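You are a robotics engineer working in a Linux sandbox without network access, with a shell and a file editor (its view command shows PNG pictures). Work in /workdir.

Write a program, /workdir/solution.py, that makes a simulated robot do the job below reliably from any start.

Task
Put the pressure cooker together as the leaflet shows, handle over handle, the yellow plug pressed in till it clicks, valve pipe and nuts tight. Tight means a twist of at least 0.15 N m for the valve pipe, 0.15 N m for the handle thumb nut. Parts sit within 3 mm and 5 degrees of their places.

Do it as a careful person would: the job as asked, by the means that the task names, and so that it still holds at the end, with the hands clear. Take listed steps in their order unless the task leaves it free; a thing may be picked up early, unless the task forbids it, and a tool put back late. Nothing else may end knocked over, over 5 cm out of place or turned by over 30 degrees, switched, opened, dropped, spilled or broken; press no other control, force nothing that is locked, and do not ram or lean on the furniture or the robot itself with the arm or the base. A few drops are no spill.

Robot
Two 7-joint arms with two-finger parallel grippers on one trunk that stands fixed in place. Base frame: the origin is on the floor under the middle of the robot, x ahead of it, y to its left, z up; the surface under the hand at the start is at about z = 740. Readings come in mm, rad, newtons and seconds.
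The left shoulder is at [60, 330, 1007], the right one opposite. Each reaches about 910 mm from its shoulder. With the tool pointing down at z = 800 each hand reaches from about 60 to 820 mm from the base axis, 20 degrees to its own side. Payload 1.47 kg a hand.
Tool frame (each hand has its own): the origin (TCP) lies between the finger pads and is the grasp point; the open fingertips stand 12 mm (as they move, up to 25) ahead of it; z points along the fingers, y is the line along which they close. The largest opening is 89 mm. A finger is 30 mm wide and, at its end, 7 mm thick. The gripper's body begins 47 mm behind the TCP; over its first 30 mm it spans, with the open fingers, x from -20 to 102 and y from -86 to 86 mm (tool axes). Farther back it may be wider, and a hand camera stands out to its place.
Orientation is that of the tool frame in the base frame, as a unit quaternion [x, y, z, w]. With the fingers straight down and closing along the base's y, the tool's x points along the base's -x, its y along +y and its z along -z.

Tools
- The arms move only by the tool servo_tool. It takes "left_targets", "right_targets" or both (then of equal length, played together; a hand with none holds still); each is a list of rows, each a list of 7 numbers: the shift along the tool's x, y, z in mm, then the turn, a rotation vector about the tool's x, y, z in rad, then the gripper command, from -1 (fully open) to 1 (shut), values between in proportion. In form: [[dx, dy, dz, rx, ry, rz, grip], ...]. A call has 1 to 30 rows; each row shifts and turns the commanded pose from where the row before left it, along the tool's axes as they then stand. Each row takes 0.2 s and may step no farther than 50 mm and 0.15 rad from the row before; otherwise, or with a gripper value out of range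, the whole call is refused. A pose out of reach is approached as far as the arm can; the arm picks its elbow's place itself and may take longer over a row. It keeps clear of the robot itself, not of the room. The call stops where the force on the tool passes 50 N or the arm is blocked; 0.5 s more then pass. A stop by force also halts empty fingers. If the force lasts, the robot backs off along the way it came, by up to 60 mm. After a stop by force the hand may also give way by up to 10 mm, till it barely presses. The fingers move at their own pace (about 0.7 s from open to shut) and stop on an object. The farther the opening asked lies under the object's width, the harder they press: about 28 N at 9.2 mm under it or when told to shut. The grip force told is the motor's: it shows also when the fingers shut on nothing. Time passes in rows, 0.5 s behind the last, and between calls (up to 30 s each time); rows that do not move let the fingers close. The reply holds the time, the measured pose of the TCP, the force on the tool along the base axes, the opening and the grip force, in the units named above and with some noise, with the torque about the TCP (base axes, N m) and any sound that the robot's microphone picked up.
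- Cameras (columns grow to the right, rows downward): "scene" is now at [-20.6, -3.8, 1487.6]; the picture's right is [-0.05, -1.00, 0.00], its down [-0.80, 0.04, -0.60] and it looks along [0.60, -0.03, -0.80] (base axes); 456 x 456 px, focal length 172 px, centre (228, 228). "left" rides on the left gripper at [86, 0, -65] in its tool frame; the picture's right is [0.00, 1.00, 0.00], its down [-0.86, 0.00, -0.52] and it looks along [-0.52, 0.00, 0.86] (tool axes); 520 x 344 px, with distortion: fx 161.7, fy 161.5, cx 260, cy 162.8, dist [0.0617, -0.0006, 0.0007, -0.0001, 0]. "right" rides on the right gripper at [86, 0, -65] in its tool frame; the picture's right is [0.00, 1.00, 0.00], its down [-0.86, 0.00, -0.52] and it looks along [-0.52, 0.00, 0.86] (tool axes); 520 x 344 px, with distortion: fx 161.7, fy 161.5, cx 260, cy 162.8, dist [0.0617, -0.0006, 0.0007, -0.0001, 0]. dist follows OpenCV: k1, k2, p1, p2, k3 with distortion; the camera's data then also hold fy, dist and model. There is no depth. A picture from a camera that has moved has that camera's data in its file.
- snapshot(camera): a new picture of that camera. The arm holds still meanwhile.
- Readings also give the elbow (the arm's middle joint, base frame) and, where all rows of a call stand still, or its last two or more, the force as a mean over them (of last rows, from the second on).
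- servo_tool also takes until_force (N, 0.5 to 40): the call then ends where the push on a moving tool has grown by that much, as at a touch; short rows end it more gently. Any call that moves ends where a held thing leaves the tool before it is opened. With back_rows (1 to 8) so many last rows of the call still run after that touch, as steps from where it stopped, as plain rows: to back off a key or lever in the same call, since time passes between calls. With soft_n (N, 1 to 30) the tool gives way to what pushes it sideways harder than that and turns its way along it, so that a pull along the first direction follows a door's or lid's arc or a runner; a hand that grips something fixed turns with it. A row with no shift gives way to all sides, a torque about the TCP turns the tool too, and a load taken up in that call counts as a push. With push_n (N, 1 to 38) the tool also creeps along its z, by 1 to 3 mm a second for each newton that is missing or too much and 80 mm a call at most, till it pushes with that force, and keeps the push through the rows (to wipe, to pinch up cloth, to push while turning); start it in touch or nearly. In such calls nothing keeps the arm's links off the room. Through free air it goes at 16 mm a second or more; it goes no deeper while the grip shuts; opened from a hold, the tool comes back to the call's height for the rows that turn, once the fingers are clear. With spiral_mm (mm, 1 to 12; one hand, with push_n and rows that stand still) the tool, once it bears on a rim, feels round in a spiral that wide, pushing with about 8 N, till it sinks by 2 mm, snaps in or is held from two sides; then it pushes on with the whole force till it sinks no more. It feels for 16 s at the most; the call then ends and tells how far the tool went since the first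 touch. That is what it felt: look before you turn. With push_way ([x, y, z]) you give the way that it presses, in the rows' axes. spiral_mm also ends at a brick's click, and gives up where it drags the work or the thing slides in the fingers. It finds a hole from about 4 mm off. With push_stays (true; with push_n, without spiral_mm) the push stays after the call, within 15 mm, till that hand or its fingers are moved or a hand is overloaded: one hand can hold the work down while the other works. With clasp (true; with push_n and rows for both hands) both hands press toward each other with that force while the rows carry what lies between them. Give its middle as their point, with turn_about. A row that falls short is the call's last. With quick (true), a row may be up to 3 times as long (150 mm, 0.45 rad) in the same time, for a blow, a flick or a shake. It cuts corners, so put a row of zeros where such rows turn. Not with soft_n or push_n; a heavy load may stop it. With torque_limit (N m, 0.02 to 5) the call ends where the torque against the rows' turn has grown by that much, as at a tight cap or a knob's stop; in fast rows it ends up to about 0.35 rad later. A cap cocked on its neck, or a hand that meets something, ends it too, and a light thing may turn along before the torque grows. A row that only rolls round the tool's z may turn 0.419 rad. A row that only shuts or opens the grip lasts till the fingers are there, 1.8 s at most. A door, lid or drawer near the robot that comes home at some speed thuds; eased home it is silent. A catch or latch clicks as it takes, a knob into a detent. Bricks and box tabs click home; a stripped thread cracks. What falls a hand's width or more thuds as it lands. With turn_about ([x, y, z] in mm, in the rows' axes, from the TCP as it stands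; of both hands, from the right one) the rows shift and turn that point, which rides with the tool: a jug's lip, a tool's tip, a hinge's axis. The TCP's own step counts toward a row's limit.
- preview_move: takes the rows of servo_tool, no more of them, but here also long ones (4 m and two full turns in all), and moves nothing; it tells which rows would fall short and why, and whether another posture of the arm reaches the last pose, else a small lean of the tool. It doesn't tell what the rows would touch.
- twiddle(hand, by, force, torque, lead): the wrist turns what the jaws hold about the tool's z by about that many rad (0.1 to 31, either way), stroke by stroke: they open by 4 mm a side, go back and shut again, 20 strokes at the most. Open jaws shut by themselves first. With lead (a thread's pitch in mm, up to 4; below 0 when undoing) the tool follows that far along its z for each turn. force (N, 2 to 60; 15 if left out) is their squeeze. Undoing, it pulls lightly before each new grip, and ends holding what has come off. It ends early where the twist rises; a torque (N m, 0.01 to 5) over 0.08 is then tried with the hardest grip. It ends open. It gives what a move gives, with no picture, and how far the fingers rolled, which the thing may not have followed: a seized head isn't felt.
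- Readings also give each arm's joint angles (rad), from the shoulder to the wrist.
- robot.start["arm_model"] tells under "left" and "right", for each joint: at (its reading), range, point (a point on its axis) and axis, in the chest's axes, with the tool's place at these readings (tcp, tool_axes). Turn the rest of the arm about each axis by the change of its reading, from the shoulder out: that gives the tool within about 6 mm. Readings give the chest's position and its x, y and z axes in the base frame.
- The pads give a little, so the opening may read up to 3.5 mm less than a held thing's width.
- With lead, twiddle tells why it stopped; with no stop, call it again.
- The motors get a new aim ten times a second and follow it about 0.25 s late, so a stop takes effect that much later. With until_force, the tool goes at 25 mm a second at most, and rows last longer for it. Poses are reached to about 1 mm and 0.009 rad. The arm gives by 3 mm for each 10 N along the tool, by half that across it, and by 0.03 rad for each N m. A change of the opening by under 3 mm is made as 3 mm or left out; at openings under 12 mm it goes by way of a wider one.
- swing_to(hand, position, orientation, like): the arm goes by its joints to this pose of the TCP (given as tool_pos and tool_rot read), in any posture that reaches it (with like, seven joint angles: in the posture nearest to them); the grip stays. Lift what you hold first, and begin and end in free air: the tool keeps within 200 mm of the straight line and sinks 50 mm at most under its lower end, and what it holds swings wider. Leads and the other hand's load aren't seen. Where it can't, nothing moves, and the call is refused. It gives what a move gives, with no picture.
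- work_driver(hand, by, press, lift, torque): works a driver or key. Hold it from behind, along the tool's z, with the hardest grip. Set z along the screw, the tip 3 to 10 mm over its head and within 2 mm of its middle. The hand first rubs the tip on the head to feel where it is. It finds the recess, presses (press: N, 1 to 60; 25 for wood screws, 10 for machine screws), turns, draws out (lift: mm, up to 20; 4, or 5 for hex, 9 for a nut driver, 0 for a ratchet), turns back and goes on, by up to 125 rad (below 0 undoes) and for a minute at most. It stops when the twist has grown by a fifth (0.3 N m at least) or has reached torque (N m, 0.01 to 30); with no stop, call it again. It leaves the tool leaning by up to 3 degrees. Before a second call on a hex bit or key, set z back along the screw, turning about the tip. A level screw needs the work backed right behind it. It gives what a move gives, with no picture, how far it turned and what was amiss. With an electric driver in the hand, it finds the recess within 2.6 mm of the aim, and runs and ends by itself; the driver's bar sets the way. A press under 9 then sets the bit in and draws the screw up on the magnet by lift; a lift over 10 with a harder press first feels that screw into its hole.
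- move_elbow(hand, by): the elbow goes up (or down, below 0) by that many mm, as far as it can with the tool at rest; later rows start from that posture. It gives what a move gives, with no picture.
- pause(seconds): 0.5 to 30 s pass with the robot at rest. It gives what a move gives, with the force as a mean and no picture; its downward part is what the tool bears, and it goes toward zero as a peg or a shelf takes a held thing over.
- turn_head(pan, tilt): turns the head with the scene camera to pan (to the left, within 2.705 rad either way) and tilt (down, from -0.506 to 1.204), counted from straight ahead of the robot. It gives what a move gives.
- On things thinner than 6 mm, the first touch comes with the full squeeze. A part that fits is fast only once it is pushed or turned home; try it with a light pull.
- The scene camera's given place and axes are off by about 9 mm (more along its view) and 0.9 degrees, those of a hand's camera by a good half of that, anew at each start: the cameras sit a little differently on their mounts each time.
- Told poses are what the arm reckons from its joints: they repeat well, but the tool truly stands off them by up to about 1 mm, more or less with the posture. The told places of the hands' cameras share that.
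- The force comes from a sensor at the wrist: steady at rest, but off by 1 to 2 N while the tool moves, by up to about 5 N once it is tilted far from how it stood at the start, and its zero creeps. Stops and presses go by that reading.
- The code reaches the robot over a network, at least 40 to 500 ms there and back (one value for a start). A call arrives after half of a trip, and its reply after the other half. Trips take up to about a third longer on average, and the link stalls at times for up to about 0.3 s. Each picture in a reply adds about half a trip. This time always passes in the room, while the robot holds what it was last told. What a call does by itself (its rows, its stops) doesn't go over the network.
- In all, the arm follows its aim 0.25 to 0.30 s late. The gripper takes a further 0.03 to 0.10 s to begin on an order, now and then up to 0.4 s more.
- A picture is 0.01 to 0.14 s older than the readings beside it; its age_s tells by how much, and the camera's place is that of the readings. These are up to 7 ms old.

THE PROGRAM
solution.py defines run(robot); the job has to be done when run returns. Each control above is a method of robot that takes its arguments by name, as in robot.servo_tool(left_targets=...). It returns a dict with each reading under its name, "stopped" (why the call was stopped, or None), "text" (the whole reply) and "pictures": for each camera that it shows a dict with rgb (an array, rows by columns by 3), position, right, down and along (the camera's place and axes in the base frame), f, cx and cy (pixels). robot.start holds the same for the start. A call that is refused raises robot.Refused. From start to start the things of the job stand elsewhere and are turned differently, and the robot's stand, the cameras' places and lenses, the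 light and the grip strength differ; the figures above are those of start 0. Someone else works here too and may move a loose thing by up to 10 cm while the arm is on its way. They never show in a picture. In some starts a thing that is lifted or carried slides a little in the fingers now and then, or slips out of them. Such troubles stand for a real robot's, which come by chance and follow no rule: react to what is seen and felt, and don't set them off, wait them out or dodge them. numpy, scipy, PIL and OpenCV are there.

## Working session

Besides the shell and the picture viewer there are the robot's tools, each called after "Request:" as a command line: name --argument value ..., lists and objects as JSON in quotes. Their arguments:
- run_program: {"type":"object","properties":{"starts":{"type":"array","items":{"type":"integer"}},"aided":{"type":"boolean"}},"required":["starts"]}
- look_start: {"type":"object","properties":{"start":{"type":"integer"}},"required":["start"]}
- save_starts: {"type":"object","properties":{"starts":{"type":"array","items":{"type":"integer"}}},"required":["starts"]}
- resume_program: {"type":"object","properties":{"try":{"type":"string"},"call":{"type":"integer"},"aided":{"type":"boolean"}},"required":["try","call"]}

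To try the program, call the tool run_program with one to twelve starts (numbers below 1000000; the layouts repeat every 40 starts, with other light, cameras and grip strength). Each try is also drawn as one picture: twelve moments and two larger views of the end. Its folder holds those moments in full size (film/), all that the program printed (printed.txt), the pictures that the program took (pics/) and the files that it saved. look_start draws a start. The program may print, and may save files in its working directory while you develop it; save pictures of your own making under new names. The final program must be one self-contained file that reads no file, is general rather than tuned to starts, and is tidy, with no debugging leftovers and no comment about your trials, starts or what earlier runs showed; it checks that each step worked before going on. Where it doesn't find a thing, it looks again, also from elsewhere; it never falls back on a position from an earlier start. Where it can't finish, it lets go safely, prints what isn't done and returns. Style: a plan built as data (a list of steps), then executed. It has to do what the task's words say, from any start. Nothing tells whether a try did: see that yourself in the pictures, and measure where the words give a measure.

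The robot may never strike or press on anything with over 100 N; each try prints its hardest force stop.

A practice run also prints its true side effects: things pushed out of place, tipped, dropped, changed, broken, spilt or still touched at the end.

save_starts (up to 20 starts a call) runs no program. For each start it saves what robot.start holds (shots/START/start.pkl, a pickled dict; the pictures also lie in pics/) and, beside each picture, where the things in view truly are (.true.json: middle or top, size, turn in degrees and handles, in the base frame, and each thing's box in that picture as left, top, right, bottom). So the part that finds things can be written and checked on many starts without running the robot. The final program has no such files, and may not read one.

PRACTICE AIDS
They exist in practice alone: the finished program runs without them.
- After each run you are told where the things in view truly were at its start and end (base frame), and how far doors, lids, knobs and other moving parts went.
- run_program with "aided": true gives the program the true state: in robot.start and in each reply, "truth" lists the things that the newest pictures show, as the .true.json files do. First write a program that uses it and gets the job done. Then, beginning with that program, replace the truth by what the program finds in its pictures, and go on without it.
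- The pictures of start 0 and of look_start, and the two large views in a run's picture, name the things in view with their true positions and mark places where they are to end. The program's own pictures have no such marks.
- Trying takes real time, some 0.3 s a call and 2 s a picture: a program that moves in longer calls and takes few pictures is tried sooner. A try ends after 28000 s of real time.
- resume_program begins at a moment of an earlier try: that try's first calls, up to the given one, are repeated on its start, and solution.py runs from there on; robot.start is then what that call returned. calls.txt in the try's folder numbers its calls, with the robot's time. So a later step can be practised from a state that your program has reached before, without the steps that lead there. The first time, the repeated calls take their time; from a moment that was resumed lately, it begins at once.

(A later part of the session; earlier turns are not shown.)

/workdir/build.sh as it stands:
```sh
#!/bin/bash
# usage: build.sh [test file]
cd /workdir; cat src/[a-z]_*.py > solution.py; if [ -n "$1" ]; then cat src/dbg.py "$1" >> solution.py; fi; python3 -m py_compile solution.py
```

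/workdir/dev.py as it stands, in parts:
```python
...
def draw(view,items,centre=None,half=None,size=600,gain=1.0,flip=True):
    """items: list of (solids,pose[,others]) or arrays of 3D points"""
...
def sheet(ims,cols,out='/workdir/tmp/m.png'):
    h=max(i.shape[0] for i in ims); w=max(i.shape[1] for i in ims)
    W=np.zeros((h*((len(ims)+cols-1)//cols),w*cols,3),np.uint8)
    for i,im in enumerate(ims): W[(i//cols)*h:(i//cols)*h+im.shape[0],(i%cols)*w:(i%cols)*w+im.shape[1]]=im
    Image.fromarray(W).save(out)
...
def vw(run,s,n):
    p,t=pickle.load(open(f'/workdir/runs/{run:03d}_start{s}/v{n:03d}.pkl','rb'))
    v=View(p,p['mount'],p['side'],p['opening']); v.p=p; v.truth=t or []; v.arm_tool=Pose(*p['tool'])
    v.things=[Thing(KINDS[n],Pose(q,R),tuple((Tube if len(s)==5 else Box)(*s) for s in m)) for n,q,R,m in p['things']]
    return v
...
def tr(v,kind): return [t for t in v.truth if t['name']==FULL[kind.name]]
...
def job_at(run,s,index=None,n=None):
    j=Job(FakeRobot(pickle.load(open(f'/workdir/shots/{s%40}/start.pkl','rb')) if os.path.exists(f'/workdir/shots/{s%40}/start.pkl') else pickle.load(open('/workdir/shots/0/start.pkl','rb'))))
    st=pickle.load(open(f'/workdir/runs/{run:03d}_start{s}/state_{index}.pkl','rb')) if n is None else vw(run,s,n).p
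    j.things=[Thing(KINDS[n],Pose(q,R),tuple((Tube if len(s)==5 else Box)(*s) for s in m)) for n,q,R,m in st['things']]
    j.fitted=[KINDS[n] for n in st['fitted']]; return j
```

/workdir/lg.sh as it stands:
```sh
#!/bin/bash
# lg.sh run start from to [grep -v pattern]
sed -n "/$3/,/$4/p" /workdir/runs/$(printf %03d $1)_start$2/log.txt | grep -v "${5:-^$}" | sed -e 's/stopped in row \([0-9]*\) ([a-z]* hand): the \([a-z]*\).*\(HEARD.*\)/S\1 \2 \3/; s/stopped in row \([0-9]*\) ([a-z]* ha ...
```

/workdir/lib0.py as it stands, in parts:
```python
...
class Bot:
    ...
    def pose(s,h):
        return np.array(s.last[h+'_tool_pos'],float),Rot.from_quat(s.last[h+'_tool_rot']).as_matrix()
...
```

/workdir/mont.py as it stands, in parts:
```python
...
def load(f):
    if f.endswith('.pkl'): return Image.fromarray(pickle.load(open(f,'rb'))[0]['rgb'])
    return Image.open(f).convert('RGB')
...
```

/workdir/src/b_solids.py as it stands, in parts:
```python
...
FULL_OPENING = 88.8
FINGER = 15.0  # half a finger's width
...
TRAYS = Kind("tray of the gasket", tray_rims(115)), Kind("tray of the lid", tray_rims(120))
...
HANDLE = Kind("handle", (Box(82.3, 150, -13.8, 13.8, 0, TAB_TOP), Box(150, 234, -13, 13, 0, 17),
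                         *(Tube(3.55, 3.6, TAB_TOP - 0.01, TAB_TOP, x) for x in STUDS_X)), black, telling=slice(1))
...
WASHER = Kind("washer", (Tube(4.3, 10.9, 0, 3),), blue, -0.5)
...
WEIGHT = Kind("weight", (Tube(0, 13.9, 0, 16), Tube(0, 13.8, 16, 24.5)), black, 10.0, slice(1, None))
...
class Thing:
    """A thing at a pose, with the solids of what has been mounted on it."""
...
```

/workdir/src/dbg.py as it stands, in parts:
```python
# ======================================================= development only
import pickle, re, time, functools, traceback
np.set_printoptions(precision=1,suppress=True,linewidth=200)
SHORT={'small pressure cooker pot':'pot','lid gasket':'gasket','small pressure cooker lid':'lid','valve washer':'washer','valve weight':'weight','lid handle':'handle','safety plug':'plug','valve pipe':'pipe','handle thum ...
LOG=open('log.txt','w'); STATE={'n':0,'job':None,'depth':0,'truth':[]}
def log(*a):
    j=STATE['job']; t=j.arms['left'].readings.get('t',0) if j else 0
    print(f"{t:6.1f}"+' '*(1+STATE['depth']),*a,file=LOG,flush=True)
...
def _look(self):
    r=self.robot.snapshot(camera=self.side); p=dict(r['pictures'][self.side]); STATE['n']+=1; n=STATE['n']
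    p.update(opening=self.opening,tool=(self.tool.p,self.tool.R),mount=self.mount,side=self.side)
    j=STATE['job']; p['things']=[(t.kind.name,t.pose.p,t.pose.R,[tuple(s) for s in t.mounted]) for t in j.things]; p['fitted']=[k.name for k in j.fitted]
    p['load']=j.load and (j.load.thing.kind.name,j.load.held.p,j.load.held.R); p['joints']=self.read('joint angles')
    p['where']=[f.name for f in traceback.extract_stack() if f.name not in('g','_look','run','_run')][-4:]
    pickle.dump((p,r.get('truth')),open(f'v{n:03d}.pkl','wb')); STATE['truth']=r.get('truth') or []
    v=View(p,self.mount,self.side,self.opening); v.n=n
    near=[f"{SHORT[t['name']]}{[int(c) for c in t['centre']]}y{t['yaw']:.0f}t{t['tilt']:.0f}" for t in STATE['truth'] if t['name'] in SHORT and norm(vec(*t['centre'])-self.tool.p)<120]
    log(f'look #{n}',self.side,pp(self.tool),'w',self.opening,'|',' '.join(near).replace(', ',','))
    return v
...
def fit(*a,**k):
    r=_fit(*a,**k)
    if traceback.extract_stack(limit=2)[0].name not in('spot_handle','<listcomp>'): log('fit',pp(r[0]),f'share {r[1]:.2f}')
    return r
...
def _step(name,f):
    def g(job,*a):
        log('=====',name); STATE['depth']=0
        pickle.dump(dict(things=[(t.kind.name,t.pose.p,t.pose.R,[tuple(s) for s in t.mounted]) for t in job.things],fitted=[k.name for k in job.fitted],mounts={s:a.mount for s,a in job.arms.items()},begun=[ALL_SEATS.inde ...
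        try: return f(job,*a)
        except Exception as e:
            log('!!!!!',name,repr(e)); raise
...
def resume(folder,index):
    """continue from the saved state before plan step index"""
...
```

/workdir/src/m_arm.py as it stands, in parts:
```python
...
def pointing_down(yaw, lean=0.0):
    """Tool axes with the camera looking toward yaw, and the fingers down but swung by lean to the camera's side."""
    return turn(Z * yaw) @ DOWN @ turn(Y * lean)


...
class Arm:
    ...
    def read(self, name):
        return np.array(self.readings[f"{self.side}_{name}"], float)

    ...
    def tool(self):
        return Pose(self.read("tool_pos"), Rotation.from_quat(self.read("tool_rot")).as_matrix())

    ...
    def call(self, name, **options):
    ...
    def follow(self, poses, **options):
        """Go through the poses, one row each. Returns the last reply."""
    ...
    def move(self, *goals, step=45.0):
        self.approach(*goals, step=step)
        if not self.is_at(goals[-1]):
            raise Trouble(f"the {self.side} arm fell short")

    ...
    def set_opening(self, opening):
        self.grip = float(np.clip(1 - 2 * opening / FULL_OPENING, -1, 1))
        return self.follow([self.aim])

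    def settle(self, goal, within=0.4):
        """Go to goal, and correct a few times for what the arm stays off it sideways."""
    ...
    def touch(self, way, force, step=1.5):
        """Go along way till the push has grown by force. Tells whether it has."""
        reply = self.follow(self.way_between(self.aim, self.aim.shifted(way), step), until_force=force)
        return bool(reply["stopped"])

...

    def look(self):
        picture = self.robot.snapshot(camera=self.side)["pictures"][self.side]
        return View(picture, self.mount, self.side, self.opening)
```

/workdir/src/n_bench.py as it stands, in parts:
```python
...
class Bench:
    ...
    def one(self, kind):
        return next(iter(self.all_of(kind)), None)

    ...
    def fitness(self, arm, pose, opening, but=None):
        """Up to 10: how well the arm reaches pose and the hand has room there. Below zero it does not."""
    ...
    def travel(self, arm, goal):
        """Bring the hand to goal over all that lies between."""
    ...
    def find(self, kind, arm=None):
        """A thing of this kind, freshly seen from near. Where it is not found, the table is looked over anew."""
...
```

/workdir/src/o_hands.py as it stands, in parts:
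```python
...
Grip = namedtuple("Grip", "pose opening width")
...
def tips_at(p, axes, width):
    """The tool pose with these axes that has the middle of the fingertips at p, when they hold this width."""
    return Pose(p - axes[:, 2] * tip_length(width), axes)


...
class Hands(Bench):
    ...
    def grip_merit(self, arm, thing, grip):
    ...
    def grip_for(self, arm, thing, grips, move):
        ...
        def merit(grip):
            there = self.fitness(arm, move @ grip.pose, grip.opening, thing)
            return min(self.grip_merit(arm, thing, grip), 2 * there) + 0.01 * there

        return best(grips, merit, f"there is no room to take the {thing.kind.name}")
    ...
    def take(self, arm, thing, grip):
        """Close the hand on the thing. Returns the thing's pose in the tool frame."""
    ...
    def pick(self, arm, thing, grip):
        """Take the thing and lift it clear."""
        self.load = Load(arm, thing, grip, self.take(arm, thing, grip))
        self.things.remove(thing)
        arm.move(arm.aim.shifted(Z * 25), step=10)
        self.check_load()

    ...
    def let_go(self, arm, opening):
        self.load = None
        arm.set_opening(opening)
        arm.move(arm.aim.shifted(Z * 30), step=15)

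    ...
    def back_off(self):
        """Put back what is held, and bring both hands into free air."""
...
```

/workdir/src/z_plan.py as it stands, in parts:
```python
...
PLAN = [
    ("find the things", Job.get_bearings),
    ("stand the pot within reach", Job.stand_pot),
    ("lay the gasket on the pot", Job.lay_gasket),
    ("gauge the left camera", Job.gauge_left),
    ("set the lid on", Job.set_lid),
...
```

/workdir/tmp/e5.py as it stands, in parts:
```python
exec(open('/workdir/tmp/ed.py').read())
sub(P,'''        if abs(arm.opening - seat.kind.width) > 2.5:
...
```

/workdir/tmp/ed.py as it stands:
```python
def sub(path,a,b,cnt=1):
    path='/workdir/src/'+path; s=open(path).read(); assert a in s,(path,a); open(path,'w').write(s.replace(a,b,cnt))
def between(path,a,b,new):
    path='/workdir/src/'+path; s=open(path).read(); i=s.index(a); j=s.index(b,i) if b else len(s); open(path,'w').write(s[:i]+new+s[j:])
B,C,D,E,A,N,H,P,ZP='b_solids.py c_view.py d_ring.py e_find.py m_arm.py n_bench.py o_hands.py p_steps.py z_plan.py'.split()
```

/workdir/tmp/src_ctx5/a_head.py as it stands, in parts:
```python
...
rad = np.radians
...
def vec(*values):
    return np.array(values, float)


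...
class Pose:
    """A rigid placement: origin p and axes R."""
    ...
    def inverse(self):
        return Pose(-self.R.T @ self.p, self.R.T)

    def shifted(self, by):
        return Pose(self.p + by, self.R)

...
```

View /workdir/tmp/m.png

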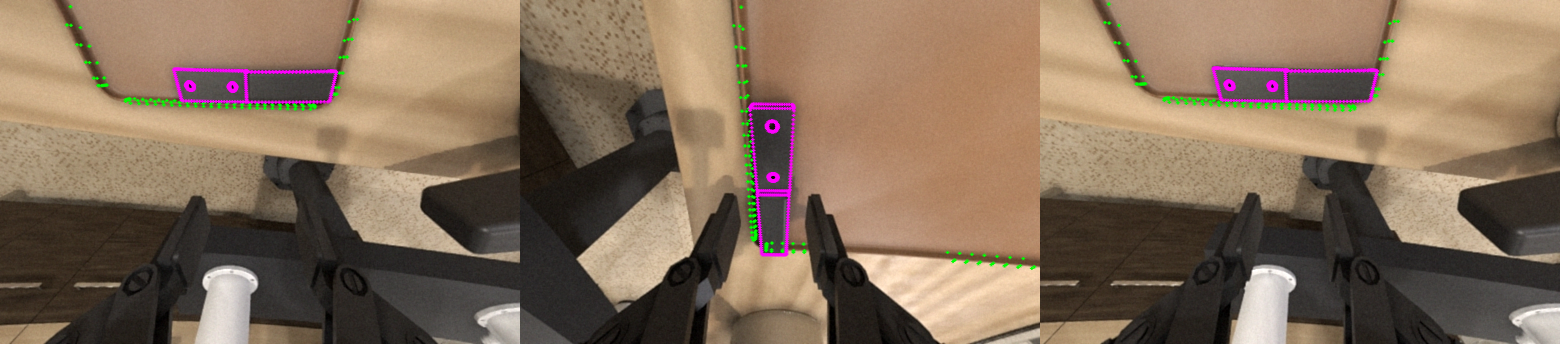

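```bash
cd /workdir && cat > tmp/g4.py <<'EOF'
exec(open('/workdir/dev.py').read())
j=job_at(44,24,n=116); arm=j.arms['left']; h=j.one(HANDLE)
for x in (122,145,168):
  for yaw in (0,np.pi):
    g=Grip(h.pose@tips_at(vec(x,0,2),pointing_down(yaw),27.5),46,27.5)
    print(x,yaw,j.fitness(arm,g.pose,46,h),j.fitness(arm,g.pose,27.5,h),j.grip_merit(arm,h,g), (j.one(TRAYS[1]).pose.inverse()@g.pose).p)
EOF
python3 tmp/g4.py; for s in 12 20; do cat runs/044_start$s/printed.txt | head; W=175 ./lg.sh 44 $s "= put the washer" "screw the valve" "spot_turn\|coverage\|fit .*t[0-9]* share 0.[0-7]\|look .* left\|lid_is\|mend\|back_off\|recover\|bears" | head -44; done
```

```text
122 0 0.5795867768187293 -5.12629780916788 -4.12629780916788 [-144.03    1.39   30.62]
122 3.141592653589793 0.5795867768187293 -5.12629780916788 -4.12629780916788 [-144.03    1.39   30.62]
145 0 -0.09335396537838392 -5.129883081340495 -0.09335396537838392 [-143.36  -21.6    30.62]
145 3.141592653589793 -0.0933539653784976 -5.129883081340381 -0.0933539653784976 [-143.36  -21.6    30.62]
168 0 -0.7662947075756108 -4.398425752865251 -0.7662947075756108 [-142.68  -44.59   30.62]
168 3.141592653589793 -0.7662947075757245 -4.398425752865137 -0.7662947075757245 [-142.68  -44.59   30.62]
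put the washer on: the fingers missed the washer
put the washer on: the fingers missed the washer
put the washer on: the fingers missed the washer
put the washer on: the washer is no longer where it was seen
put the washer on: the washer was not found
put the washer on: the fingers missed the washer
Not done: put the washer on; screw the valve pipe tight; see that the lid still sits true; turn the lid back over the pot's handle; put the weight on; put the lid handle on; screw the inner thumb nut tight; screw the outer thumb nut tight; square handle over handle
 318.4 ===== put the washer on
 318.4 > sight right seat washer
 320.1 look #41 right [482.1,-54.4,970.1] y28.8 t180 w 40.0 | lid[531,1,877]y120t0
 320.1 fit [542.3,-20.1,853.3] y119.8 t0 share 0.85
 320.1 < sight [542.3,-20.1,888.9] y119.8 t0
 320.1 > find washer
 326.4 look #42 right [618.7,-218.5,822.8] y0.3 t180 w 40.0 | washer[687,-215,753]y-92t0 weight[620,-247,757]y-92t0 pipe[679,-285,759]y-92t0
 326.4 small valve pipe[678.1,-286.1,758.6]t0 washer[686.4,-216.3,753.5]t0
 326.4 fit [686.2,-216.3,752.0] y0.0 t0 share 0.93
 326.4 < find washer [686.2,-216.3,752.0] y0.0 t0
 326.4 > take right washer [686.2,-216.3,752.0] y0.0 t0 ([686.2,-216.3,776.4] y-0.0 t180,37.80,21.80)
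 328.6 . right  [ 618.7 -218.5 822.8] F [-0.1 -0.2 0.1] Tz 0.01 w 36.9 
 332.5 look #43 right [685.9,-216.1,808.0] y-0.2 t180 w 36.9 | washer[687,-215,753]y-92t0 weight[620,-247,757]y-92t0 pipe[679,-285,759]y-92t0
 335.5 . right {uf: 5} [ 686.1 -216.6 779.6] F [ 0.1 -0.4 0. ] Tz 0.01 w 36.9 
 338.1 . right {uf: 4} [ 685.5 -215.6 776.6] F [ 0.1 -0.5 0.2] Tz 0.01 w 36.9 
 339.6 . right  [ 685.9 -215.9 777.6] F [ 0.1 -0.3 1.9] Tz 0.01 w 0.0 
 339.6 ! take Trouble(the fingers missed the washer)
 339.6 !!!!! put the washer on Trouble(the fingers missed the washer)
 340.9 . right  [ 686. -214.9 778.4] F [-0.1 0.6 3.3] Tz 0.0 w 11.7 
 350.8 . left  [528.9 -84.8 992.8] F [-0.1 -0.1 -0.3] Tz 0.0 w 55.9 
 363.1 ===== put the washer on
 363.1 > sight right seat washer
 373.5 . right  [484.2 -53.9 968.8] F [-0.1 -0.4 0.1] Tz 0.01 w 12.0 
 373.5 look #47 right [484.2,-53.9,968.8] y30.1 t180 w 12.0 | lid[531,1,877]y120t0 plug[568,-63,884]y-158t0
 373.5 fit [542.4,-20.0,853.3] y119.9 t0 share 0.85
 373.5 < sight [542.4,-20.0,888.9] y119.9 t0
 373.5 > find washer
 379.2 look #48 right [618.8,-217.3,821.8] y-0.1 t180 w 12.0 | washer[687,-231,750]y-96t25 weight[620,-247,757]y-92t0 pipe[679,-285,759]y-92t0
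 379.2 small valve pipe[677.9,-286.8,758.6]t0 washer[686.6,-231.7,753.5]t0 weight[623.7,-246.2,757.9]t90
 379.2 < find washer [686.3,-231.9,752.0] y0.0 t0
 379.2 > take right washer [686.3,-231.9,752.0] y0.0 t0 ([686.3,-231.9,776.4] y-90.0 t180,37.80,21.80)
 381.6 . right  [ 618.8 -217. 822.2] F [ 0.2 -0.3 0.4] Tz 0.02 w 38.0 
 388.7 look #49 right [687.2,-231.2,809.4] y-90.0 t180 w 38.0 | washer[687,-231,750]y-96t25 weight[620,-247,757]y-92t0 pipe[679,-285,759]y-92t0
 392.6 . right {uf: 5} [ 687. -231.8 779.7] F [ 0.1 -0.1 0.1] Tz 0.01 w 38.0 
 397.4 . right {uf: 4} [ 686.9 -231.8 776.4] F [-0.1 -0.2 0. ] Tz 0.02 w 38.0 
 399.2 . right  [ 687.1 -231.8 777.6] F [0.5 0.5 2.3] Tz 0.0 w 0.0 
 399.2 ! take Trouble(the fingers missed the washer)
 399.2 !!!!! put the washer on Trouble(the fingers missed the washer)
 400.5 . right  [ 686.4 -231.6 775.8] F [ 0.5 -0.1 0.2] Tz 0.0 w 12.0 
 410.0 . left  [532.8 -84.9 990.8] F [-0.5 -0.2 0. ] Tz -0.01 w 55.9 
 423.2 ===== put the washer on
 423.2 > sight right seat washer
 433.3 . right  [486. -54.8 970.9] F [ 0.2 -0.8 0.3] Tz 0.01 w 12.0 
 433.3 look #53 right [486.0,-54.8,970.9] y29.7 t180 w 12.0 | lid[531,1,877]y120t0 plug[568,-63,884]y-158t0
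set the plug in its socket: the right arm fell short
set the plug in its socket: the right arm fell short
set the plug in its socket: the fingers missed the plug
put the washer on: the fingers missed the washer
put the washer on: the fingers missed the washer
put the washer on: the fingers missed the washer
put the washer on: the fingers missed the washer
put the washer on: the fingers missed the washer
put the washer on: the fingers met something on their way to the washer
Not done: put the washer on; screw the valve pipe tight; see that the lid still sits true; turn the lid back over the pot's handle; put the weight on; put the lid handle on; screw the inner thumb nut tight; screw the outer thumb nut tight; square handle over handle
 463.3 ===== put the washer on
 463.3 > sight right seat washer
 464.6 look #60 right [484.6,-46.1,969.8] y29.9 t180 w 40.0 | lid[533,8,877]y121t0
 464.6 fit [544.8,-11.1,853.3] y121.0 t0 share 0.84
 464.6 < sight [544.8,-11.1,888.9] y121.0 t0
 464.6 > find washer
 468.4 look #61 right [621.7,-200.6,823.0] y-0.2 t180 w 40.0 | washer[691,-200,753]y-90t0 weight[626,-235,757]y-90t0 pipe[686,-270,759]y-90t0
 468.4 small valve pipe[684.2,-269.7,758.6]t0 washer[689.5,-199.5,753.5]t0
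 468.4 fit [689.4,-199.3,752.0] y0.0 t0 share 0.96
 468.4 < find washer [689.4,-199.3,752.0] y0.0 t0
 468.4 > take right washer [689.4,-199.3,752.0] y0.0 t0 ([689.4,-199.3,776.4] y-0.0 t180,37.80,21.80)
 469.6 . right  [ 621.5 -200.3 823.2] F [-0.4 -0.7 -0.1] Tz 0.0 w 36.7 
 473.2 look #62 right [689.6,-200.0,808.9] y0.1 t180 w 36.7 | washer[691,-200,753]y-90t0 weight[626,-235,757]y-90t0 pipe[686,-270,759]y-90t0
 476.0 . right {uf: 5} [ 689.4 -199.8 779.1] F [-0.3 -0.9 0.2] Tz 0.0 w 36.7 
 477.8 . right {uf: 4} [ 689.4 -199.6 776.7] F [-0.1 -0.6 0.2] Tz 0.0 w 36.7 
 479.6 . right  [ 689.5 -198.9 778. ] F [-0.6 -1. 2.2] Tz -0.01 w 0.0 S1 held
 479.6 ! take Trouble(the fingers missed the washer)
 479.6 !!!!! put the washer on Trouble(the fingers missed the washer)
 480.6 . right  [ 689.4 -198.9 777.8] F [-0.3 -0.6 0.2] Tz 0.0 w 12.1 
 486.7 . left  [ 399.4 450.2 1019.8] F [ 0.4 0.8 -0.1] Tz 0.0 w 56.4 
 486.7 > swing [533.3,-77.1,992.6] y79.5 t180
 491.5 . left swung [ 533.3 -77.3 1052.5] F [0.5 0.5 0.1] Tz 0.0 w 56.4 
 492.5 < swing True
 503.1 ===== put the washer on
 503.1 > sight right seat washer
 512.9 . right  [487.5 -47.2 970.1] F [ 0.6 -0.1 0.5] Tz -0.01 w 12.1 
 512.9 look #66 right [487.5,-47.2,970.1] y31.1 t180 w 12.1 | lid[533,8,877]y121t0
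 512.9 fit [544.4,-11.3,853.3] y121.0 t0 share 0.84
 512.9 < sight [544.4,-11.3,888.9] y121.0 t0
 512.9 > find washer
 518.0 look #67 right [622.1,-200.5,823.0] y0.1 t180 w 12.1 | washer[691,-220,745]y-90t0 weight[626,-235,757]y-90t0 pipe[686,-270,759]y-90t0
 518.0 small valve pipe[684.6,-269.6,758.6]t0 washer[690.4,-218.4,745.5]t0 weight[614.6,-239.6,757.9]t90
 518.0 fit [690.0,-218.4,744.0] y0.0 t0 share 0.93
 518.0 < find washer [690.0,-218.4,744.0] y0.0 t0
 518.0 > shift right washer [690.0,-218.4,744.0] y0.0 t0 ([694.0,-225.3,768.9] y-60.0 t180,31.80,21.80)
 518.0 > take right washer [690.0,-218.4,744.0] y0.0 t0 ([694.0,-225.3,768.9] y-60.0 t180,31.80,21.80)
 520.7 . right  [ 622.2 -200.4 823.2] F [-0.5 -0.6 0.1] Tz 0.0 w 32.0 
 525.1 look #68 right [693.7,-225.5,800.2] y-60.1 t180 w 32.0 | washer[691,-220,745]y-90t0 weight[626,-235,757]y-90t0 pipe[686,-270,759]y-90t0
 527.2 . right {uf: 5} [ 693.6 -225.5 771.9] F [-0.2 -0.8 0.1] Tz 0.0 w 32.0 
 532.2 . right {uf: 4} [ 693.6 -225.5 769.5] F [-0.3 -0.8 0. ] Tz 0.0 w 32.0 
 533.4 . right  [ 693.5 -225.6 769.9] F [-0.7 -0.8 1.3] Tz 0.0 w 0.0 
 533.4 ! take Trouble(the fingers missed the washer)
 533.4 ! shift Trouble(the fingers missed the washer)
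 533.4 !!!!! put the washer on Trouble(the fingers missed the washer)
```

```bash
cd /workdir && cp -r src tmp/src_ctx6 && python3 - <<'EOF'
exec(open('tmp/ed.py').read())
sub(A,'''    def look(self):
        picture''','''    def look(self):
        """A view from the hand, once it has come to rest."""
        self.call("pause", seconds=0.5)
        picture''')
sub('dbg.py',"    r=self.robot.snapshot(camera=self.side)","    self.call('pause',seconds=0.5); r=self.robot.snapshot(camera=self.side)")
sub(H,'''            there = self.fitness(arm, move @ grip.pose, grip.opening, thing)
            return min(self.grip_merit(arm, thing, grip), 2 * there) + 0.01 * there
''','''            there = self.fitness(arm, move @ grip.pose, grip.opening, thing)
            return min(self.grip_merit(arm, thing, grip), 2 * there) * (1 + 0.001 * there)
''')
EOF
python3 - <<'EOF'
import pickle
for s in (12,20):
    st=pickle.load(open(f'/workdir/runs/044_start{s}/state_8.pkl','rb')); print(s,st['t'])
EOF
grep -n " 31[0-9]\.\| 32[0-2]\." runs/044_start12/calls.txt | head; head -3 runs/044_start12/calls.txt; grep -n " 46[0-5]\." runs/044_start20/calls.txt | head
cat > tmp/w1.py <<'EOF'

resume('044_start12',8)
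def trial(job):
    arm=job.arms['right']
    for hold,dy in VARS:
        thing=job.find(WASHER)
        tw=[t for t in STATE['truth'] if t['name']=='valve washer']
        on=thing.pose.p[2]>750
        if not on: print('off the stand',tw); return
        pose=tips_at(thing.pose@vec(0,dy,hold),pointing_down(np.pi),21.8)
        grip=Grip(pose,37.8,21.8)
        try:
            job.take(arm,thing,grip)
        except Trouble as e:
            print(hold,dy,'FAIL',e,arm.tool.p,arm.read('force')); job.barred=[]; job.back_off(); continue
        w=arm.opening; z=arm.tool.p[2]
        arm.move(arm.aim.shifted(Z*10),step=5); v=arm.look(); t2=[(t['centre'],t['tilt']) for t in STATE['truth'] if t['name']=='valve washer']
        print(hold,dy,'ok w',w,arm.opening,'z',z,'est',thing.pose.p,'true',tw[0]['centre'],'held',t2)
        arm.move(Pose(pose.p-Y*dy+Z*3,pose.R)); arm.touch(-Z*5,2)
        job.let_go(arm,37.8)
VARS=[(-4,0),(-4,1.5),(-4,-1.5),(-2.5,0),(-2.5,1.5),(-2.5,-1.5),(-1.5,1.5),(-1.5,-1.5),(-0.5,1.5),(-0.5,0),(-0.5,-1.5),(0.5,0)]
PLAN[:]=[('trial',trial),PLAN[-1]]
EOF
./build.sh tmp/w1.py
```

```text
12 626.4
20 701.6
158:158 310.9 s servo_tool
159:159 314.3 s servo_tool
160:160 315.5 s servo_tool
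161:161 317.0 s servo_tool
162:162 318.4 s servo_tool
163:163 320.1 s servo_tool
164:164 320.6 s snapshot
1 5.6 s servo_tool
2 6.0 s snapshot
3 11.9 s servo_tool
275:275 460.2 s servo_tool
276:276 460.9 s servo_tool
277:277 462.1 s servo_tool
278:278 463.3 s servo_tool
279:279 464.6 s servo_tool
280:280 464.7 s snapshot
```

```bash
cd /workdir && sed -i "s/resume('044_start12',8)/resume('044_start12',7)/" tmp/w1.py && python3 - <<'EOF'
exec(open('/workdir/tmp/ed.py').read())
sub('dbg.py',"""open(f"state_{[s[0] for s in PLAN].index(name)+STATE.get('first',0)}.pkl",'wb'))""","""open((lambda f: f+'.again'*os.path.exists(f))(f"state_{[s[0] for s in PLAN].index(name)+STATE.get('first',0)}.pkl"),'wb'))""")
sub('dbg.py',"import pickle, re,","import os, pickle, re,")
sub('dbg.py',"'<listcomp>')","'<listcomp>','spot_tilt')")
EOF
./build.sh tmp/w1.py
```

```text
(no output)
```

Request:
resume_program --try "044_start12" --call 162 --aided true

```text
start 12: the program ran to its end; ended at 610 s after 196 calls; force stops 0; side effects: none; picture: runs/045_start12/film.png
truly, at the start (base frame, mm): small pressure cooker pot middle [669.0, 40.0, 805.0], turned 177.0 degrees; lid gasket middle [660.0, -249.0, 756.0], turned -93.0 degrees; small pressure cooker lid middle [679.0, 408.0, 767.0], turned 27.0 degrees; valve washer middle [686.0, -216.0, 753.0], turned -93.0 degrees; valve weight middle [620.0, -248.0, 757.0], turned -93.0 degrees; lid handle middle [478.0, 387.0, 753.0], turned -89.0 degrees; safety plug middle [535.0, -314.0, 752.0], turned 82.0 degrees; valve pipe middle [678.0, -285.0, 759.0], turned -93.0 degrees; handle thumb nut middle [469.0, -163.0, 752.0], turned 51.0 degrees; handle thumb nut middle [491.0, -259.0, 752.0], turned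 -19.0 degrees; beige tray middle [610.0, -247.0, 746.0], turned -93.0 degrees
truly, at the end (base frame, mm): small pressure cooker pot middle [508.0, 40.0, 805.0], turned 121.0 degrees; lid gasket middle [545.0, -20.0, 861.0], turned -92.0 degrees; small pressure cooker lid middle [531.0, 1.0, 877.0], turned 120.0 degrees; valve washer middle [688.0, -200.0, 750.0], turned -94.0 degrees; valve weight middle [620.0, -247.0, 757.0], turned -92.0 degrees; lid handle middle [478.0, 387.0, 753.0], turned -89.0 degrees; safety plug middle [568.0, -63.0, 884.0], turned -158.0 degrees; valve pipe middle [679.0, -285.0, 759.0], turned -92.0 degrees; handle thumb nut middle [469.0, -163.0, 752.0], turned 51.0 degrees; handle thumb nut middle [492.0, -259.0, 752.0], turned -19.0 degrees; brown tray middle [603.0, 390.0, 746.0], turned -89.0 degrees; beige tray middle [611.0, -247.0, 746.0], turned -92.0 degrees; yellow t-shirt middle [712.0, -501.0, 762.0], its own corners (two of the hem, then the upper outer ends) [[661.0, -524.0, 743.0], [716.0, -495.0, 742.0], [744.0, -562.0, 741.0], [668.0, -386.0, 741.0]], the middle of its top edge [757.0, -465.0, 742.0], 22% lying open
-4 0 ok w 22.1 22.1 z 772.4 est [ 686.1 -216.3  752. ] true [687.0, -215.0, 753.0] held [([687.0, -215.0, 764.0], 0)]
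-4 1.5 ok w 22.1 22.1 z 773.0 est [ 685.9 -215.8  752. ] true [687.0, -215.0, 753.0] held [([686.0, -214.0, 763.0], 0)]
-4 -1.5 ok w 22.1 22.1 z 773.3 est [ 686.3 -215.8  752. ] true [687.0, -215.0, 753.0] held [([687.0, -216.0, 763.0], 0)]
-2.5 0 ok w 22.1 22.1 z 774.4 est [ 686.7 -215.9  752. ] true [687.0, -215.0, 753.0] held [([687.0, -215.0, 764.0], 0)]
-2.5 1.5 ok w 22.1 22.1 z 773.9 est [ 686.2 -215.1  752. ] true [687.0, -214.0, 753.0] held [([687.0, -213.0, 763.0], 0)]
-2.5 -1.5 ok w 22.1 22.1 z 774.2 est [ 686.  -214.9  752. ] true [687.0, -214.0, 753.0] held [([686.0, -216.0, 764.0], 0)]
-1.5 1.5 ok w 22.1 22.1 z 775.8 est [ 685.7 -214.4  752. ] true [687.0, -214.0, 753.0] held [([687.0, -212.0, 763.0], 0)]
-1.5 -1.5 ok w 22.1 22.1 z 774.9 est [ 686.4 -213.9  752. ] true [687.0, -213.0, 753.0] held [([687.0, -214.0, 764.0], 0)]
-0.5 1.5 FAIL the fingers missed the washer [ 686.7 -212.4  777.4] [0.5 0.  2.4]
off the stand [{'name': 'valve washer', 'centre': [688.0, -200.0, 750.0], 'size': [22.0, 22.0, 3.0], 'yaw': -94.0, 'tilt': 25, 'foot_top_z': [744.0, 756.0]}]
The pressure cooker is put together.
```

```bash
cd /workdir && cat > tmp/w2.py <<'EOF'

resume('044_start12',7)
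def tw(): return [(t['centre'],t['tilt']) for t in STATE['truth'] if t['name']=='valve washer']
def trial(job):
    arm=job.arms['right']
    thing=job.find(WASHER)
    job.pick(arm,thing,Grip(tips_at(thing.pose@vec(0,0,-3),pointing_down(np.pi),21.8),37.8,21.8))
    home=job.one(TRAYS[0]).pose@vec(-50,45,4)
    job.travel(arm,tips_at(home+Z*10,pointing_down(np.pi),21.8)); arm.touch(-Z*14,3); job.let_go(arm,34); job.things.append(Thing(WASHER,Pose(home)))
    for name,lean,opening,press,close,push in VARS:
        thing=job.find(WASHER); before=tw()
        axes=pointing_down(np.pi,rad(lean))
        corner=FINGER*np.sign(lean)*(abs(lean)>1)
        pose=tips_at(thing.pose.p,axes,21.8)
        low=[pose@vec(x,0,24.9) for x in (-FINGER+2,FINGER-2)]
        if lean: 
            c=min(low,key=lambda p:p[2]); pose=pose.shifted(thing.pose.p-c)
        arm.set_opening(opening); job.travel(arm,pose.shifted(Z*20)); arm.settle(pose.shifted(Z*5))
        arm.touch(-Z*9,press,1.0); z0=arm.tool.p[2]-pose.p[2]; f0=arm.read('force')[2]
        if push:
            arm.grip=1-2*close/FULL_OPENING; arm.follow([arm.aim]*6,push_n=push)
        else: arm.set_opening(close)
        w=arm.opening; f1=arm.read('force')[2]; z1=arm.tool.p[2]-pose.p[2]
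        arm.aim=arm.tool
        try: arm.move(arm.aim.shifted(Z*20),step=5)
        except Trouble as e: print(e)
        arm.look(); print(name,lean,opening,press,close,push,f'z {z0:.1f} {z1:.1f} F {f0:.1f} {f1:.1f} w',w,arm.opening,before,tw())
        if arm.opening>15 and tw()[0][0][2]>755:
            job.travel(arm,Pose(pose.p+home-thing.pose.p+Z*8,pose.R)); arm.touch(-Z*12,2); job.let_go(arm,34); thing.pose=Pose(home)
VARS=[('gentle',0,27,3,19,0),('plain',0,30,3,0,0),('hard',0,27,10,0,0),('push',0,27,3,0,10),('lean',20,27,3,0,0),('lean',-20,27,3,0,0),('lean gentle',20,27,3,19,0),('plain',0,27,3,0,0),('gentle',0,27,6,19,0)]
PLAN[:]=[('trial',trial),PLAN[-1]]
TRIES=1
EOF
./build.sh tmp/w2.py
```

```text
(no output)
```

Request:
resume_program --try "044_start12" --call 162 --aided true

```text
start 12: the program ran to its end; ended at 486 s after 101 calls; force stops 1, the hardest at 59 N; side effects: none; picture: runs/046_start12/film.png
truly, at the start (base frame, mm): small pressure cooker pot middle [669.0, 40.0, 805.0], turned 177.0 degrees; lid gasket middle [660.0, -249.0, 756.0], turned -93.0 degrees; small pressure cooker lid middle [679.0, 408.0, 767.0], turned 27.0 degrees; valve washer middle [686.0, -216.0, 753.0], turned -93.0 degrees; valve weight middle [620.0, -248.0, 757.0], turned -93.0 degrees; lid handle middle [478.0, 387.0, 753.0], turned -89.0 degrees; safety plug middle [535.0, -314.0, 752.0], turned 82.0 degrees; valve pipe middle [678.0, -285.0, 759.0], turned -93.0 degrees; handle thumb nut middle [469.0, -163.0, 752.0], turned 51.0 degrees; handle thumb nut middle [491.0, -259.0, 752.0], turned -19.0 degrees; beige tray middle [610.0, -247.0, 746.0], turned -93.0 degrees
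truly, at the end (base frame, mm): small pressure cooker pot middle [512.0, 45.0, 805.0], turned 123.0 degrees; small pressure cooker lid middle [536.0, 7.0, 877.0], turned 122.0 degrees; valve washer middle [518.0, -159.0, 745.0], turned -96.0 degrees; valve weight middle [621.0, -247.0, 757.0], turned -93.0 degrees; lid handle middle [478.0, 387.0, 753.0], turned -89.0 degrees; handle thumb nut middle [470.0, -162.0, 752.0], turned 51.0 degrees; handle thumb nut middle [493.0, -258.0, 752.0], turned -19.0 degrees; brown tray middle [603.0, 390.0, 746.0], turned -89.0 degrees; beige tray middle [611.0, -246.0, 746.0], turned -93.0 degrees; yellow t-shirt middle [712.0, -501.0, 762.0], its own corners (two of the hem, then the upper outer ends) [[661.0, -524.0, 743.0], [716.0, -495.0, 742.0], [744.0, -562.0, 741.0], [668.0, -386.0, 741.0]], the middle of its top edge [757.0, -465.0, 742.0], 22% lying open
gentle 0 27 3 19 0 z -1.4 -1.2 F 0.1 0.0 w 22.1 22.1 [([560.0, -200.0, 745.0], 0)] [([560.0, -200.0, 765.0], 0)]
plain 0 30 3 0 0 z -1.5 -1.2 F 0.3 0.7 w 22.1 22.1 [([561.0, -201.0, 745.0], 0)] [([561.0, -199.0, 765.0], 0)]
hard 0 27 10 0 0 z -1.5 -1.3 F 6.2 5.6 w 22.1 22.1 [([560.0, -201.0, 745.0], 0)] [([559.0, -200.0, 762.0], 0)]
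push 0 27 3 0 10 z -1.3 -2.3 F 0.7 9.6 w 0.0 0.0 [([559.0, -200.0, 745.0], 0)] [([518.0, -159.0, 745.0], 0)]
trial: the right arm did not get through: stopped in row 4 (right hand): the force on the tool passed its limit at 59 N (the readings are from after the stop); the commanded pose is now the measured one
Not done: trial
```

```bash
cd /workdir && cat tmp/slips.py; python3 tmp/slips.py | tail -30; cat runs/044_start25/printed.txt runs/044_start29/printed.txt | cut -c1-150
```

```text
import glob,re,sys
for f in sorted(glob.glob('/workdir/runs/*/log.txt')):
    if int(f.split('/')[-2][:3])<int(sys.argv[1]): continue
    L=open(f).read().split('\n'); last=None
    for i,l in enumerate(L):
        if '> take' in l: last=l
        if '< take' in l: t0=float(l.split()[0])
        if ' . ' in l and 'held thing left' in l or ('slipped' in l and '!!!!!' in l):
            m=re.search(r'take (\w+) ([a-z ]+) (\[.*?\])',last); nxt=next((x for x in L[i:] if '> take' in x and m[2] in x),'')
            print(f.split('/')[-2],m[1],m[2],m[3],'dt',round(float(l.split()[0])-t0,1),'at',re.findall(r'\[.*?\]',l)[:1],'->',re.findall(r'\[.*?\] y\S+ t\d+',nxt)[:1])
put the weight on: the right arm did not get through: stopped in row 4 (right hand): the held thing left the tool; the commanded pose is now the measu
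put the weight on: the weight was not found
put the weight on: the weight was not found
put the weight on: the fingers met something on their way to the weight
put the weight on: the weight was not found
put the weight on: the right arm did not get through: stopped in row 4 (right hand): the held thing left the tool; the commanded pose is now the measu
Not done: put the weight on; put the lid handle on; screw the inner thumb nut tight; screw the outer thumb nut tight; square handle over handle
lay the gasket on the pot: the right arm did not get through: stopped in row 5 (right hand): the held thing left the tool; the commanded pose is now t
lay the gasket on the pot: the gasket is no longer where it was seen
lay the gasket on the pot: the gasket is no longer where it was seen
lay the gasket on the pot: the gasket is no longer where it was seen
lay the gasket on the pot: the gasket is no longer where it was seen
lay the gasket on the pot: the gasket is no longer where it was seen
Not done: lay the gasket on the pot; gauge the left camera; set the lid on; turn the lid's bracket over the pot's handle; set the plug in its socket; Traceback (most recent call last):
  File "/workdir/tmp/slips.py", line 3, in <module>
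    if int(f.split('/')[-2][:3])<int(sys.argv[1]): continue
                                     ~~~~~~~~^^^
IndexError: list index out of range
```

```bash
cd /workdir && python3 tmp/slips.py 20 | tail -30; W=200 ./lg.sh 44 25 "= put the weight" "let go" "spot_turn\|coverage\|fit .*t[0-9]* share 0.[0-7]\|look .* left\|lid_is\|mend\|back_off\|recover\|bears\|sight\| \. left\|survey" | awk '!/small $/' | head -70
```

```text
033_start7 left lid [717.7, 283.1, 744.0] dt 1.5 at [] -> ['[717.6, 282.1, 744.0] y178.1 t0']
033_start7 right valve pipe [682.3, -270.2, 754.9] dt 4.4 at ['[ 704.9 -270.4  939.9]'] -> ['[703.2, -272.3, 754.9] y0.3 t90']
033_start7 right nut [557.0, -395.6, 744.0] dt 5.2 at ['[ 525.6 -127.9  972.5]'] -> []
035_start21 right valve pipe [685.3, -419.8, 744.0] dt 3.0 at ['[ 673.5 -395.3  938.8]'] -> ['[677.7, -376.7, 759.8] y-138.7 t116']
037_start10 left handle [568.3, 523.1, 744.0] dt 2.9 at ['[560.  400.9 937.1]'] -> ['[647.1, 514.6, 744.0] y-115.5 t0']
037_start21 right weight [624.4, -384.7, 744.0] dt 1.3 at ['[ 624.6 -384.6  803.6]'] -> ['[624.3, -386.7, 744.0] y0.0 t0']
037_start21 right weight [624.3, -386.7, 744.0] dt 2.8 at ['[ 625.5 -385.9  947.3]'] -> ['[627.5, -385.3, 744.0] y0.0 t0']
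044_start20 right washer [689.4, -199.3, 752.0] dt 74.0 at ['[ 689.5 -198.9  778. ]'] -> ['[690.0, -218.4, 744.0] y0.0 t0']
044_start24 right washer [688.9, -251.8, 752.0] dt 76.9 at ['[ 688.7 -252.1  777.3]'] -> ['[693.2, -275.1, 744.0] y0.0 t0']
044_start25 right weight [675.0, -335.4, 744.0] dt 2.8 at ['[ 674.6 -336.1  946.8]'] -> ['[677.0, -262.5, 757.9] y-91.2 t90']
044_start25 right weight [680.5, -286.0, 744.0] dt 2.7 at ['[ 679.6 -285.9  948.8]'] -> []
044_start29 right gasket [714.6, -285.3, 752.0] dt 3.2 at ['[ 717.3 -160.2  909.3]'] -> ['[721.5, -253.4, 752.0] y0.0 t0']
 528.1 ===== put the weight on
 530.5 look #58 right [512.3,-63.2,990.3] y30.4 t180 w 40.2 | pipe[568,-29,907]y40t0
 530.5 fit [569.1,-28.8,853.3] y120.6 t0 share 0.83
 530.5 fit [569.3,-28.8,853.3] y120.6 t0 share 0.89
 530.5 > find weight
 534.8 look #59 right [609.6,-337.0,826.2] y-0.1 t180 w 40.2 | weight[675,-335,757]y-90t0 nut[594,-401,752]y-102t0
 534.8 small weight[675.2,-335.5,756.2]t0 nut[593.4,-401.3,752.0]t0
 534.8 fit [675.0,-335.4,744.0] y0.0 t0 share 1.00
 534.8 < find weight [675.0,-335.4,744.0] y0.0 t0
 534.8 > take right weight [675.0,-335.4,744.0] y0.0 t0 ([675.0,-335.4,778.6] y-0.0 t180,43.80,27.80)
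 536.9 . right  [ 608.8 -337.5 825.4] F [0.4 0.1 0.5] Tz 0.01 w 44.1 
 539.3 look #60 right [675.3,-336.1,810.2] y-0.2 t180 w 44.1 | weight[675,-335,757]y-90t0 nut[594,-401,752]y-102t0
 541.5 . right {uf: 5} [ 675.3 -335.9 781.6] F [ 0.4 -0.3 0.4] Tz 0.01 w 44.1 
 546.1 . right {uf: 4} [ 675.3 -334.7 779.3] F [0.1 0. 0.6] Tz 0.01 w 44.1 
 547.7 . right  [ 675.3 -334.7 779.2] F [0.2 0. 0.7] Tz 0.0 w 28.1 
 547.7 < take [-0.3,0.0,35.2] y0.5 t180
 550.5 . right  [ 674.6 -336.1 946.8] F [ 0. -0.2 -0.1] Tz 0.0 w 0.0 S4 held
 550.5 !!!!! put the weight on Trouble(the right arm did not get through: S4 held
 551.6 . right  [ 674.4 -336.2 946.8] F [0.2 0. 0.5] Tz 0.0 w 12.1 
 571.0 fit [568.2,-28.9,853.6] y120.6 t0 share 0.84
 571.0 fit [568.2,-29.0,853.7] y120.6 t0 share 0.84
 571.0 fit [568.4,-29.0,853.6] y120.6 t0 share 0.84
 571.0 fit [568.3,-28.8,853.7] y120.6 t0 share 0.84
 571.0 fit [568.1,-28.9,852.8] y120.9 t0 share 0.84
 571.0 ===== put the weight on
 580.4 . right  [512.5 -63. 991.1] F [ 0.2 -0.3 0.4] Tz 0.0 w 12.1 
 580.4 look #64 right [512.5,-63.0,991.1] y30.4 t180 w 12.1 | pipe[568,-29,907]y40t0
 580.4 fit [568.6,-28.8,853.3] y120.6 t0 share 0.85
 580.4 fit [568.3,-28.6,853.3] y120.6 t0 share 0.95
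 580.4 > find weight
 584.5 look #65 right [485.2,-248.8,821.1] y0.0 t180 w 12.1 | nut[552,-248,752]y24t0
 584.5 small nut[552.5,-248.0,752.0]t0
 584.5 fit [552.9,-248.1,744.0] y0.0 t0 share 0.91
 587.5 look #66 right [526.5,-401.1,821.6] y0.0 t180 w 12.1 | nut[594,-401,752]y-102t0
 587.5 small nut[594.4,-401.4,752.0]t0
 587.5 fit [594.6,-401.3,744.0] y0.0 t0 share 0.93
 592.7 . right  [ 561. -320.4 1028.3] F [-0.1 -0.1 0. ] Tz 0.01 w 12.1 
 592.7 look #68 right [561.0,-320.4,1028.3] y0.1 t160 w 12.1 | 
 598.0 . right  [ 580.4 -0.3 1059.1] F [ 0.4 -0.2 0.5] Tz 0.02 w 12.1 
 598.0 look #69 right [580.4,-0.3,1059.1] y0.1 t160 w 12.1 | 
 598.0 fit [663.6,-333.1,740.0] y-0.1 t0 share 0.81
 598.0 small nut[676.2,-284.1,754.5]t90 nut[550.2,-248.8,754.5]t90
 598.0 small nut[593.2,-402.1,754.5]t90 nut[552.4,-249.0,754.5]t90
 605.0 look #70 right [526.2,-403.5,823.9] y-0.1 t180 w 12.1 | nut[594,-401,752]y-102t0
 605.0 small nut[594.0,-401.6,752.0]t0
 605.0 fit [594.3,-401.5,744.0] y0.0 t0 share 0.91
 608.0 look #71 right [484.7,-249.7,823.7] y-0.1 t180 w 12.1 | nut[552,-248,752]y24t0
 608.0 small nut[552.3,-248.2,752.0]t0
 608.0 fit [552.7,-248.2,744.0] y0.0 t0 share 0.94
 612.0 . right  [ 470.8 -250.9 1008.3] F [0.1 0.1 0.1] Tz 0.01 w 12.1 
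 612.0 look #73 right [470.8,-250.9,1008.3] y0.5 t160 w 12.1 | 
 616.5 . right  [ 490.4 69.9 1038.1] F [0.2 0.1 0.2] Tz 0.01 w 12.1 
 616.5 look #74 right [490.4,69.9,1038.1] y-0.2 t160 w 12.1 | 
 616.5 fit [661.5,-332.7,740.0] y-0.2 t0 share 0.86
 616.5 small nut[551.3,-250.1,754.5]t90
 616.5 small weight[677.3,-274.5,757.9]t90 nut[593.0,-403.2,754.5]t90 nut[551.8,-247.9,754.5]t90
 624.6 look #75 right [611.1,-275.6,828.5] y0.3 t180 w 12.1 | weight[677,-288,758]y-1t90 nut[552,-248,752]y24t0
 624.6 small nut[676.1,-284.1,754.5]t90
 629.2 look #76 right [526.5,-404.0,824.1] y0.0 t180 w 12.1 | nut[594,-401,752]y-102t0
 629.2 small nut[594.4,-401.5,752.0]t0
 629.2 fit [594.6,-401.4,744.0] y0.0 t0 share 0.95
 632.2 look #77 right [485.1,-249.4,823.9] y-0.0 t180 w 12.1 | nut[552,-248,752]y24t0
 632.2 small nut[552.2,-248.0,752.0]t0
 632.2 fit [552.6,-248.0,744.0] y0.0 t0 share 0.98
 638.4 . right  [ 631.8 -392.1 1007.8] F [-0.5 0.1 0.2] Tz 0.0 w 12.1 
 638.4 look #79 right [631.8,-392.1,1007.8] y-0.2 t160 w 12.1 | 
 644.9 . right  [ 650.5 -72.3 1039.1] F [-0.4 0.1 0.2] Tz 0.0 w 12.1 
 644.9 look #80 right [650.5,-72.3,1039.1] y-0.2 t160 w 12.1 | 
 644.9 small nut[675.9,-283.0,754.5]t90 nut[551.8,-249.1,754.5]t90
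 644.9 small nut[593.6,-400.5,754.5]t90 nut[550.8,-247.8,754.5]t90
```

```bash
cd /workdir && grep -h "look .*weight" runs/044_start25/log.txt | sed -e 's/.*look \(#[0-9]*\) [a-z]* \(\[[^]]*\]\).*\(weight[^ ]*\).*/\1 \2 \3/' | tail -22 | tr '\n' ';'; tail -32 runs/044_start25/log.txt | cut -c1-170 | grep -v "fit \|cover"; cat > tmp/g5.py <<'EOF'
exec(open('/workdir/dev.py').read())
ims=[]
import re
ns=[int(m[1]) for m in re.finditer(r'look #(\d+) .*weight\[',open('/workdir/runs/044_start25/log.txt').read())]
ns=[n for n in ns if n>58]
ns=ns[:2]+[68]+ns[2:]
for n in ns[:12]:
    v=vw(44,25,n); t=tr(v,WEIGHT)
    if not t: continue
    c=vec(*t[0]['centre']); im=draw(v,[],centre=c,half=36,size=250,flip=False)
    cv2.putText(im,f"{n} y{t[0]['yaw']:.0f} t{t[0]['tilt']:.0f}",(3,15),0,0.5,(255,0,0),1); ims.append(im)
sheet(ims,6)
EOF
python3 tmp/g5.py
```

```text
#4 [677.5, -333.3, 836.7] weight[675,-335,757]y-90t0;#5 [678.4, -333.2, 837.2] weight[675,-335,757]y-90t0;#14 [737.9, -250.0, 810.6] weight[675,-335,757]y-90t0;#42 [673.1, -303.1, 823.5] weight[675,-335,757]y-90t0;#43 [739.8, -300.3, 808.6] weight[675,-335,757]y-90t0;#47 [667.3, -371.9, 828.0] weight[675,-335,757]y-90t0;#48 [735.4, -370.7, 804.8] weight[675,-335,757]y-90t0;#59 [609.6, -337.0, 826.2] weight[675,-335,757]y-90t0;#60 [675.3, -336.1, 810.2] weight[675,-335,757]y-90t0;#75 [611.1, -275.6, 828.5] weight[677,-288,758]y-1t90;#95 [610.2, -276.2, 826.7] weight[677,-288,758]y-1t90;#110 [610.2, -274.3, 827.2] weight[677,-288,758]y-1t90;#111 [685.1, -274.7, 799.9] weight[677,-288,758]y-1t90;#116 [609.5, -274.7, 827.5] weight[679,-288,758]y-1t90;#122 [611.4, -283.5, 824.0] weight[679,-288,758]y-1t90;#128 [608.9, -291.3, 827.0] weight[679,-288,758]y-1t90;#143 [612.5, -287.1, 820.5] weight[679,-288,758]y-1t90;#149 [613.2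, -293.1, 826.7] weight[679,-288,758]y-1t90;#150 [680.9, -285.7, 810.6] weight[679,-288,758]y-1t90; 993.0   > survey [-90.  70. -20.]
 994.9    . left {} [ 470.5  398.7 1008.5] F [-0.7  0.3 -0.3] Tz -0.01 w 60.5  
 994.9    look #146 left [470.5, 398.7, 1008.5] y-0.0 t160 w 60.5 | 
 997.0    . right {} [ 469.9 -250.2 1009. ] F [ 0.1 -0.4  0.8] Tz 0.01 w 34.7  
 997.0    look #147 right [469.9, -250.2, 1009.0] y0.0 t160 w 34.7 | 
 998.7    . left {} [ 399.7  449.4 1019.7] F [-0.6 -0.8  0.3] Tz 0.03 w 60.5  
1001.1    . right {} [ 491.5   70.  1037.4] F [0.  0.1 0.8] Tz 0.0 w 34.7  
1001.1    look #148 right [491.5, 70.0, 1037.4] y-0.1 t160 w 34.7 | 
1001.1    spot_turn 121 score 0.34
1001.1    small 
1001.1    small nut[551.8, -249.7, 754.5]t90
1001.1    small weight[679.1, -291.4, 757.9]t90 nut[593.9, -402.9, 754.5]t90 nut[553.3, -248.2, 754.5]t90
1007.7   look #149 right [613.2, -293.1, 826.7] y-0.1 t180 w 34.7 | weight[679,-288,758]y-1t90
1007.7   small weight[680.0, -286.0, 756.2]t0
1007.7  < find weight [680.5, -286.0, 744.0] y0.0 t0
1007.7  > take right weight [680.5, -286.0, 744.0] y0.0 t0 ([680.5, -286.0, 778.6] y-15.0 t180, 43.80, 27.80)
1009.4   . right {} [ 613.1 -292.9  827. ] F [ 0.  -0.2  0.8] Tz 0.0 w 44.1  
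1011.6   look #150 right [680.9, -285.7, 810.6] y-15.1 t180 w 44.1 | weight[679,-288,758]y-1t90
1013.8   . right {'until_force': 5} [ 680.5 -286.3  781.5] F [0.  0.1 0.8] Tz 0.0 w 44.1  
1016.6   . right {'until_force': 4} [ 680.7 -286.2  778.5] F [ 0.2 -0.3  0.8] Tz 0.01 w 44.1  
1017.9   . right {} [ 680.5 -286.2  779.1] F [ 0.3 -0.6  1.2] Tz 0.0 w 26.1  
1017.9  < take [0.2, 0.0, 35.1] y-15.1 t180
1020.6  . right {} [ 679.6 -285.9  948.8] F [0.1 0.  0.6] Tz 0.0 w 0.0 stopped in row 4 (right hand): the held thing left the tool; the comma 
1020.6  !!!!! put the weight on Trouble('the right arm did not get through: stopped in row 4 (right hand): the held thing left the tool; the commanded pose is now the mea
1020.6  > back_off
1021.7   . right {} [ 678.9 -285.9  949.2] F [-0.1  0.   0.7] Tz 0.0 w 12.1  
1023.2  ===== take the hands away
```

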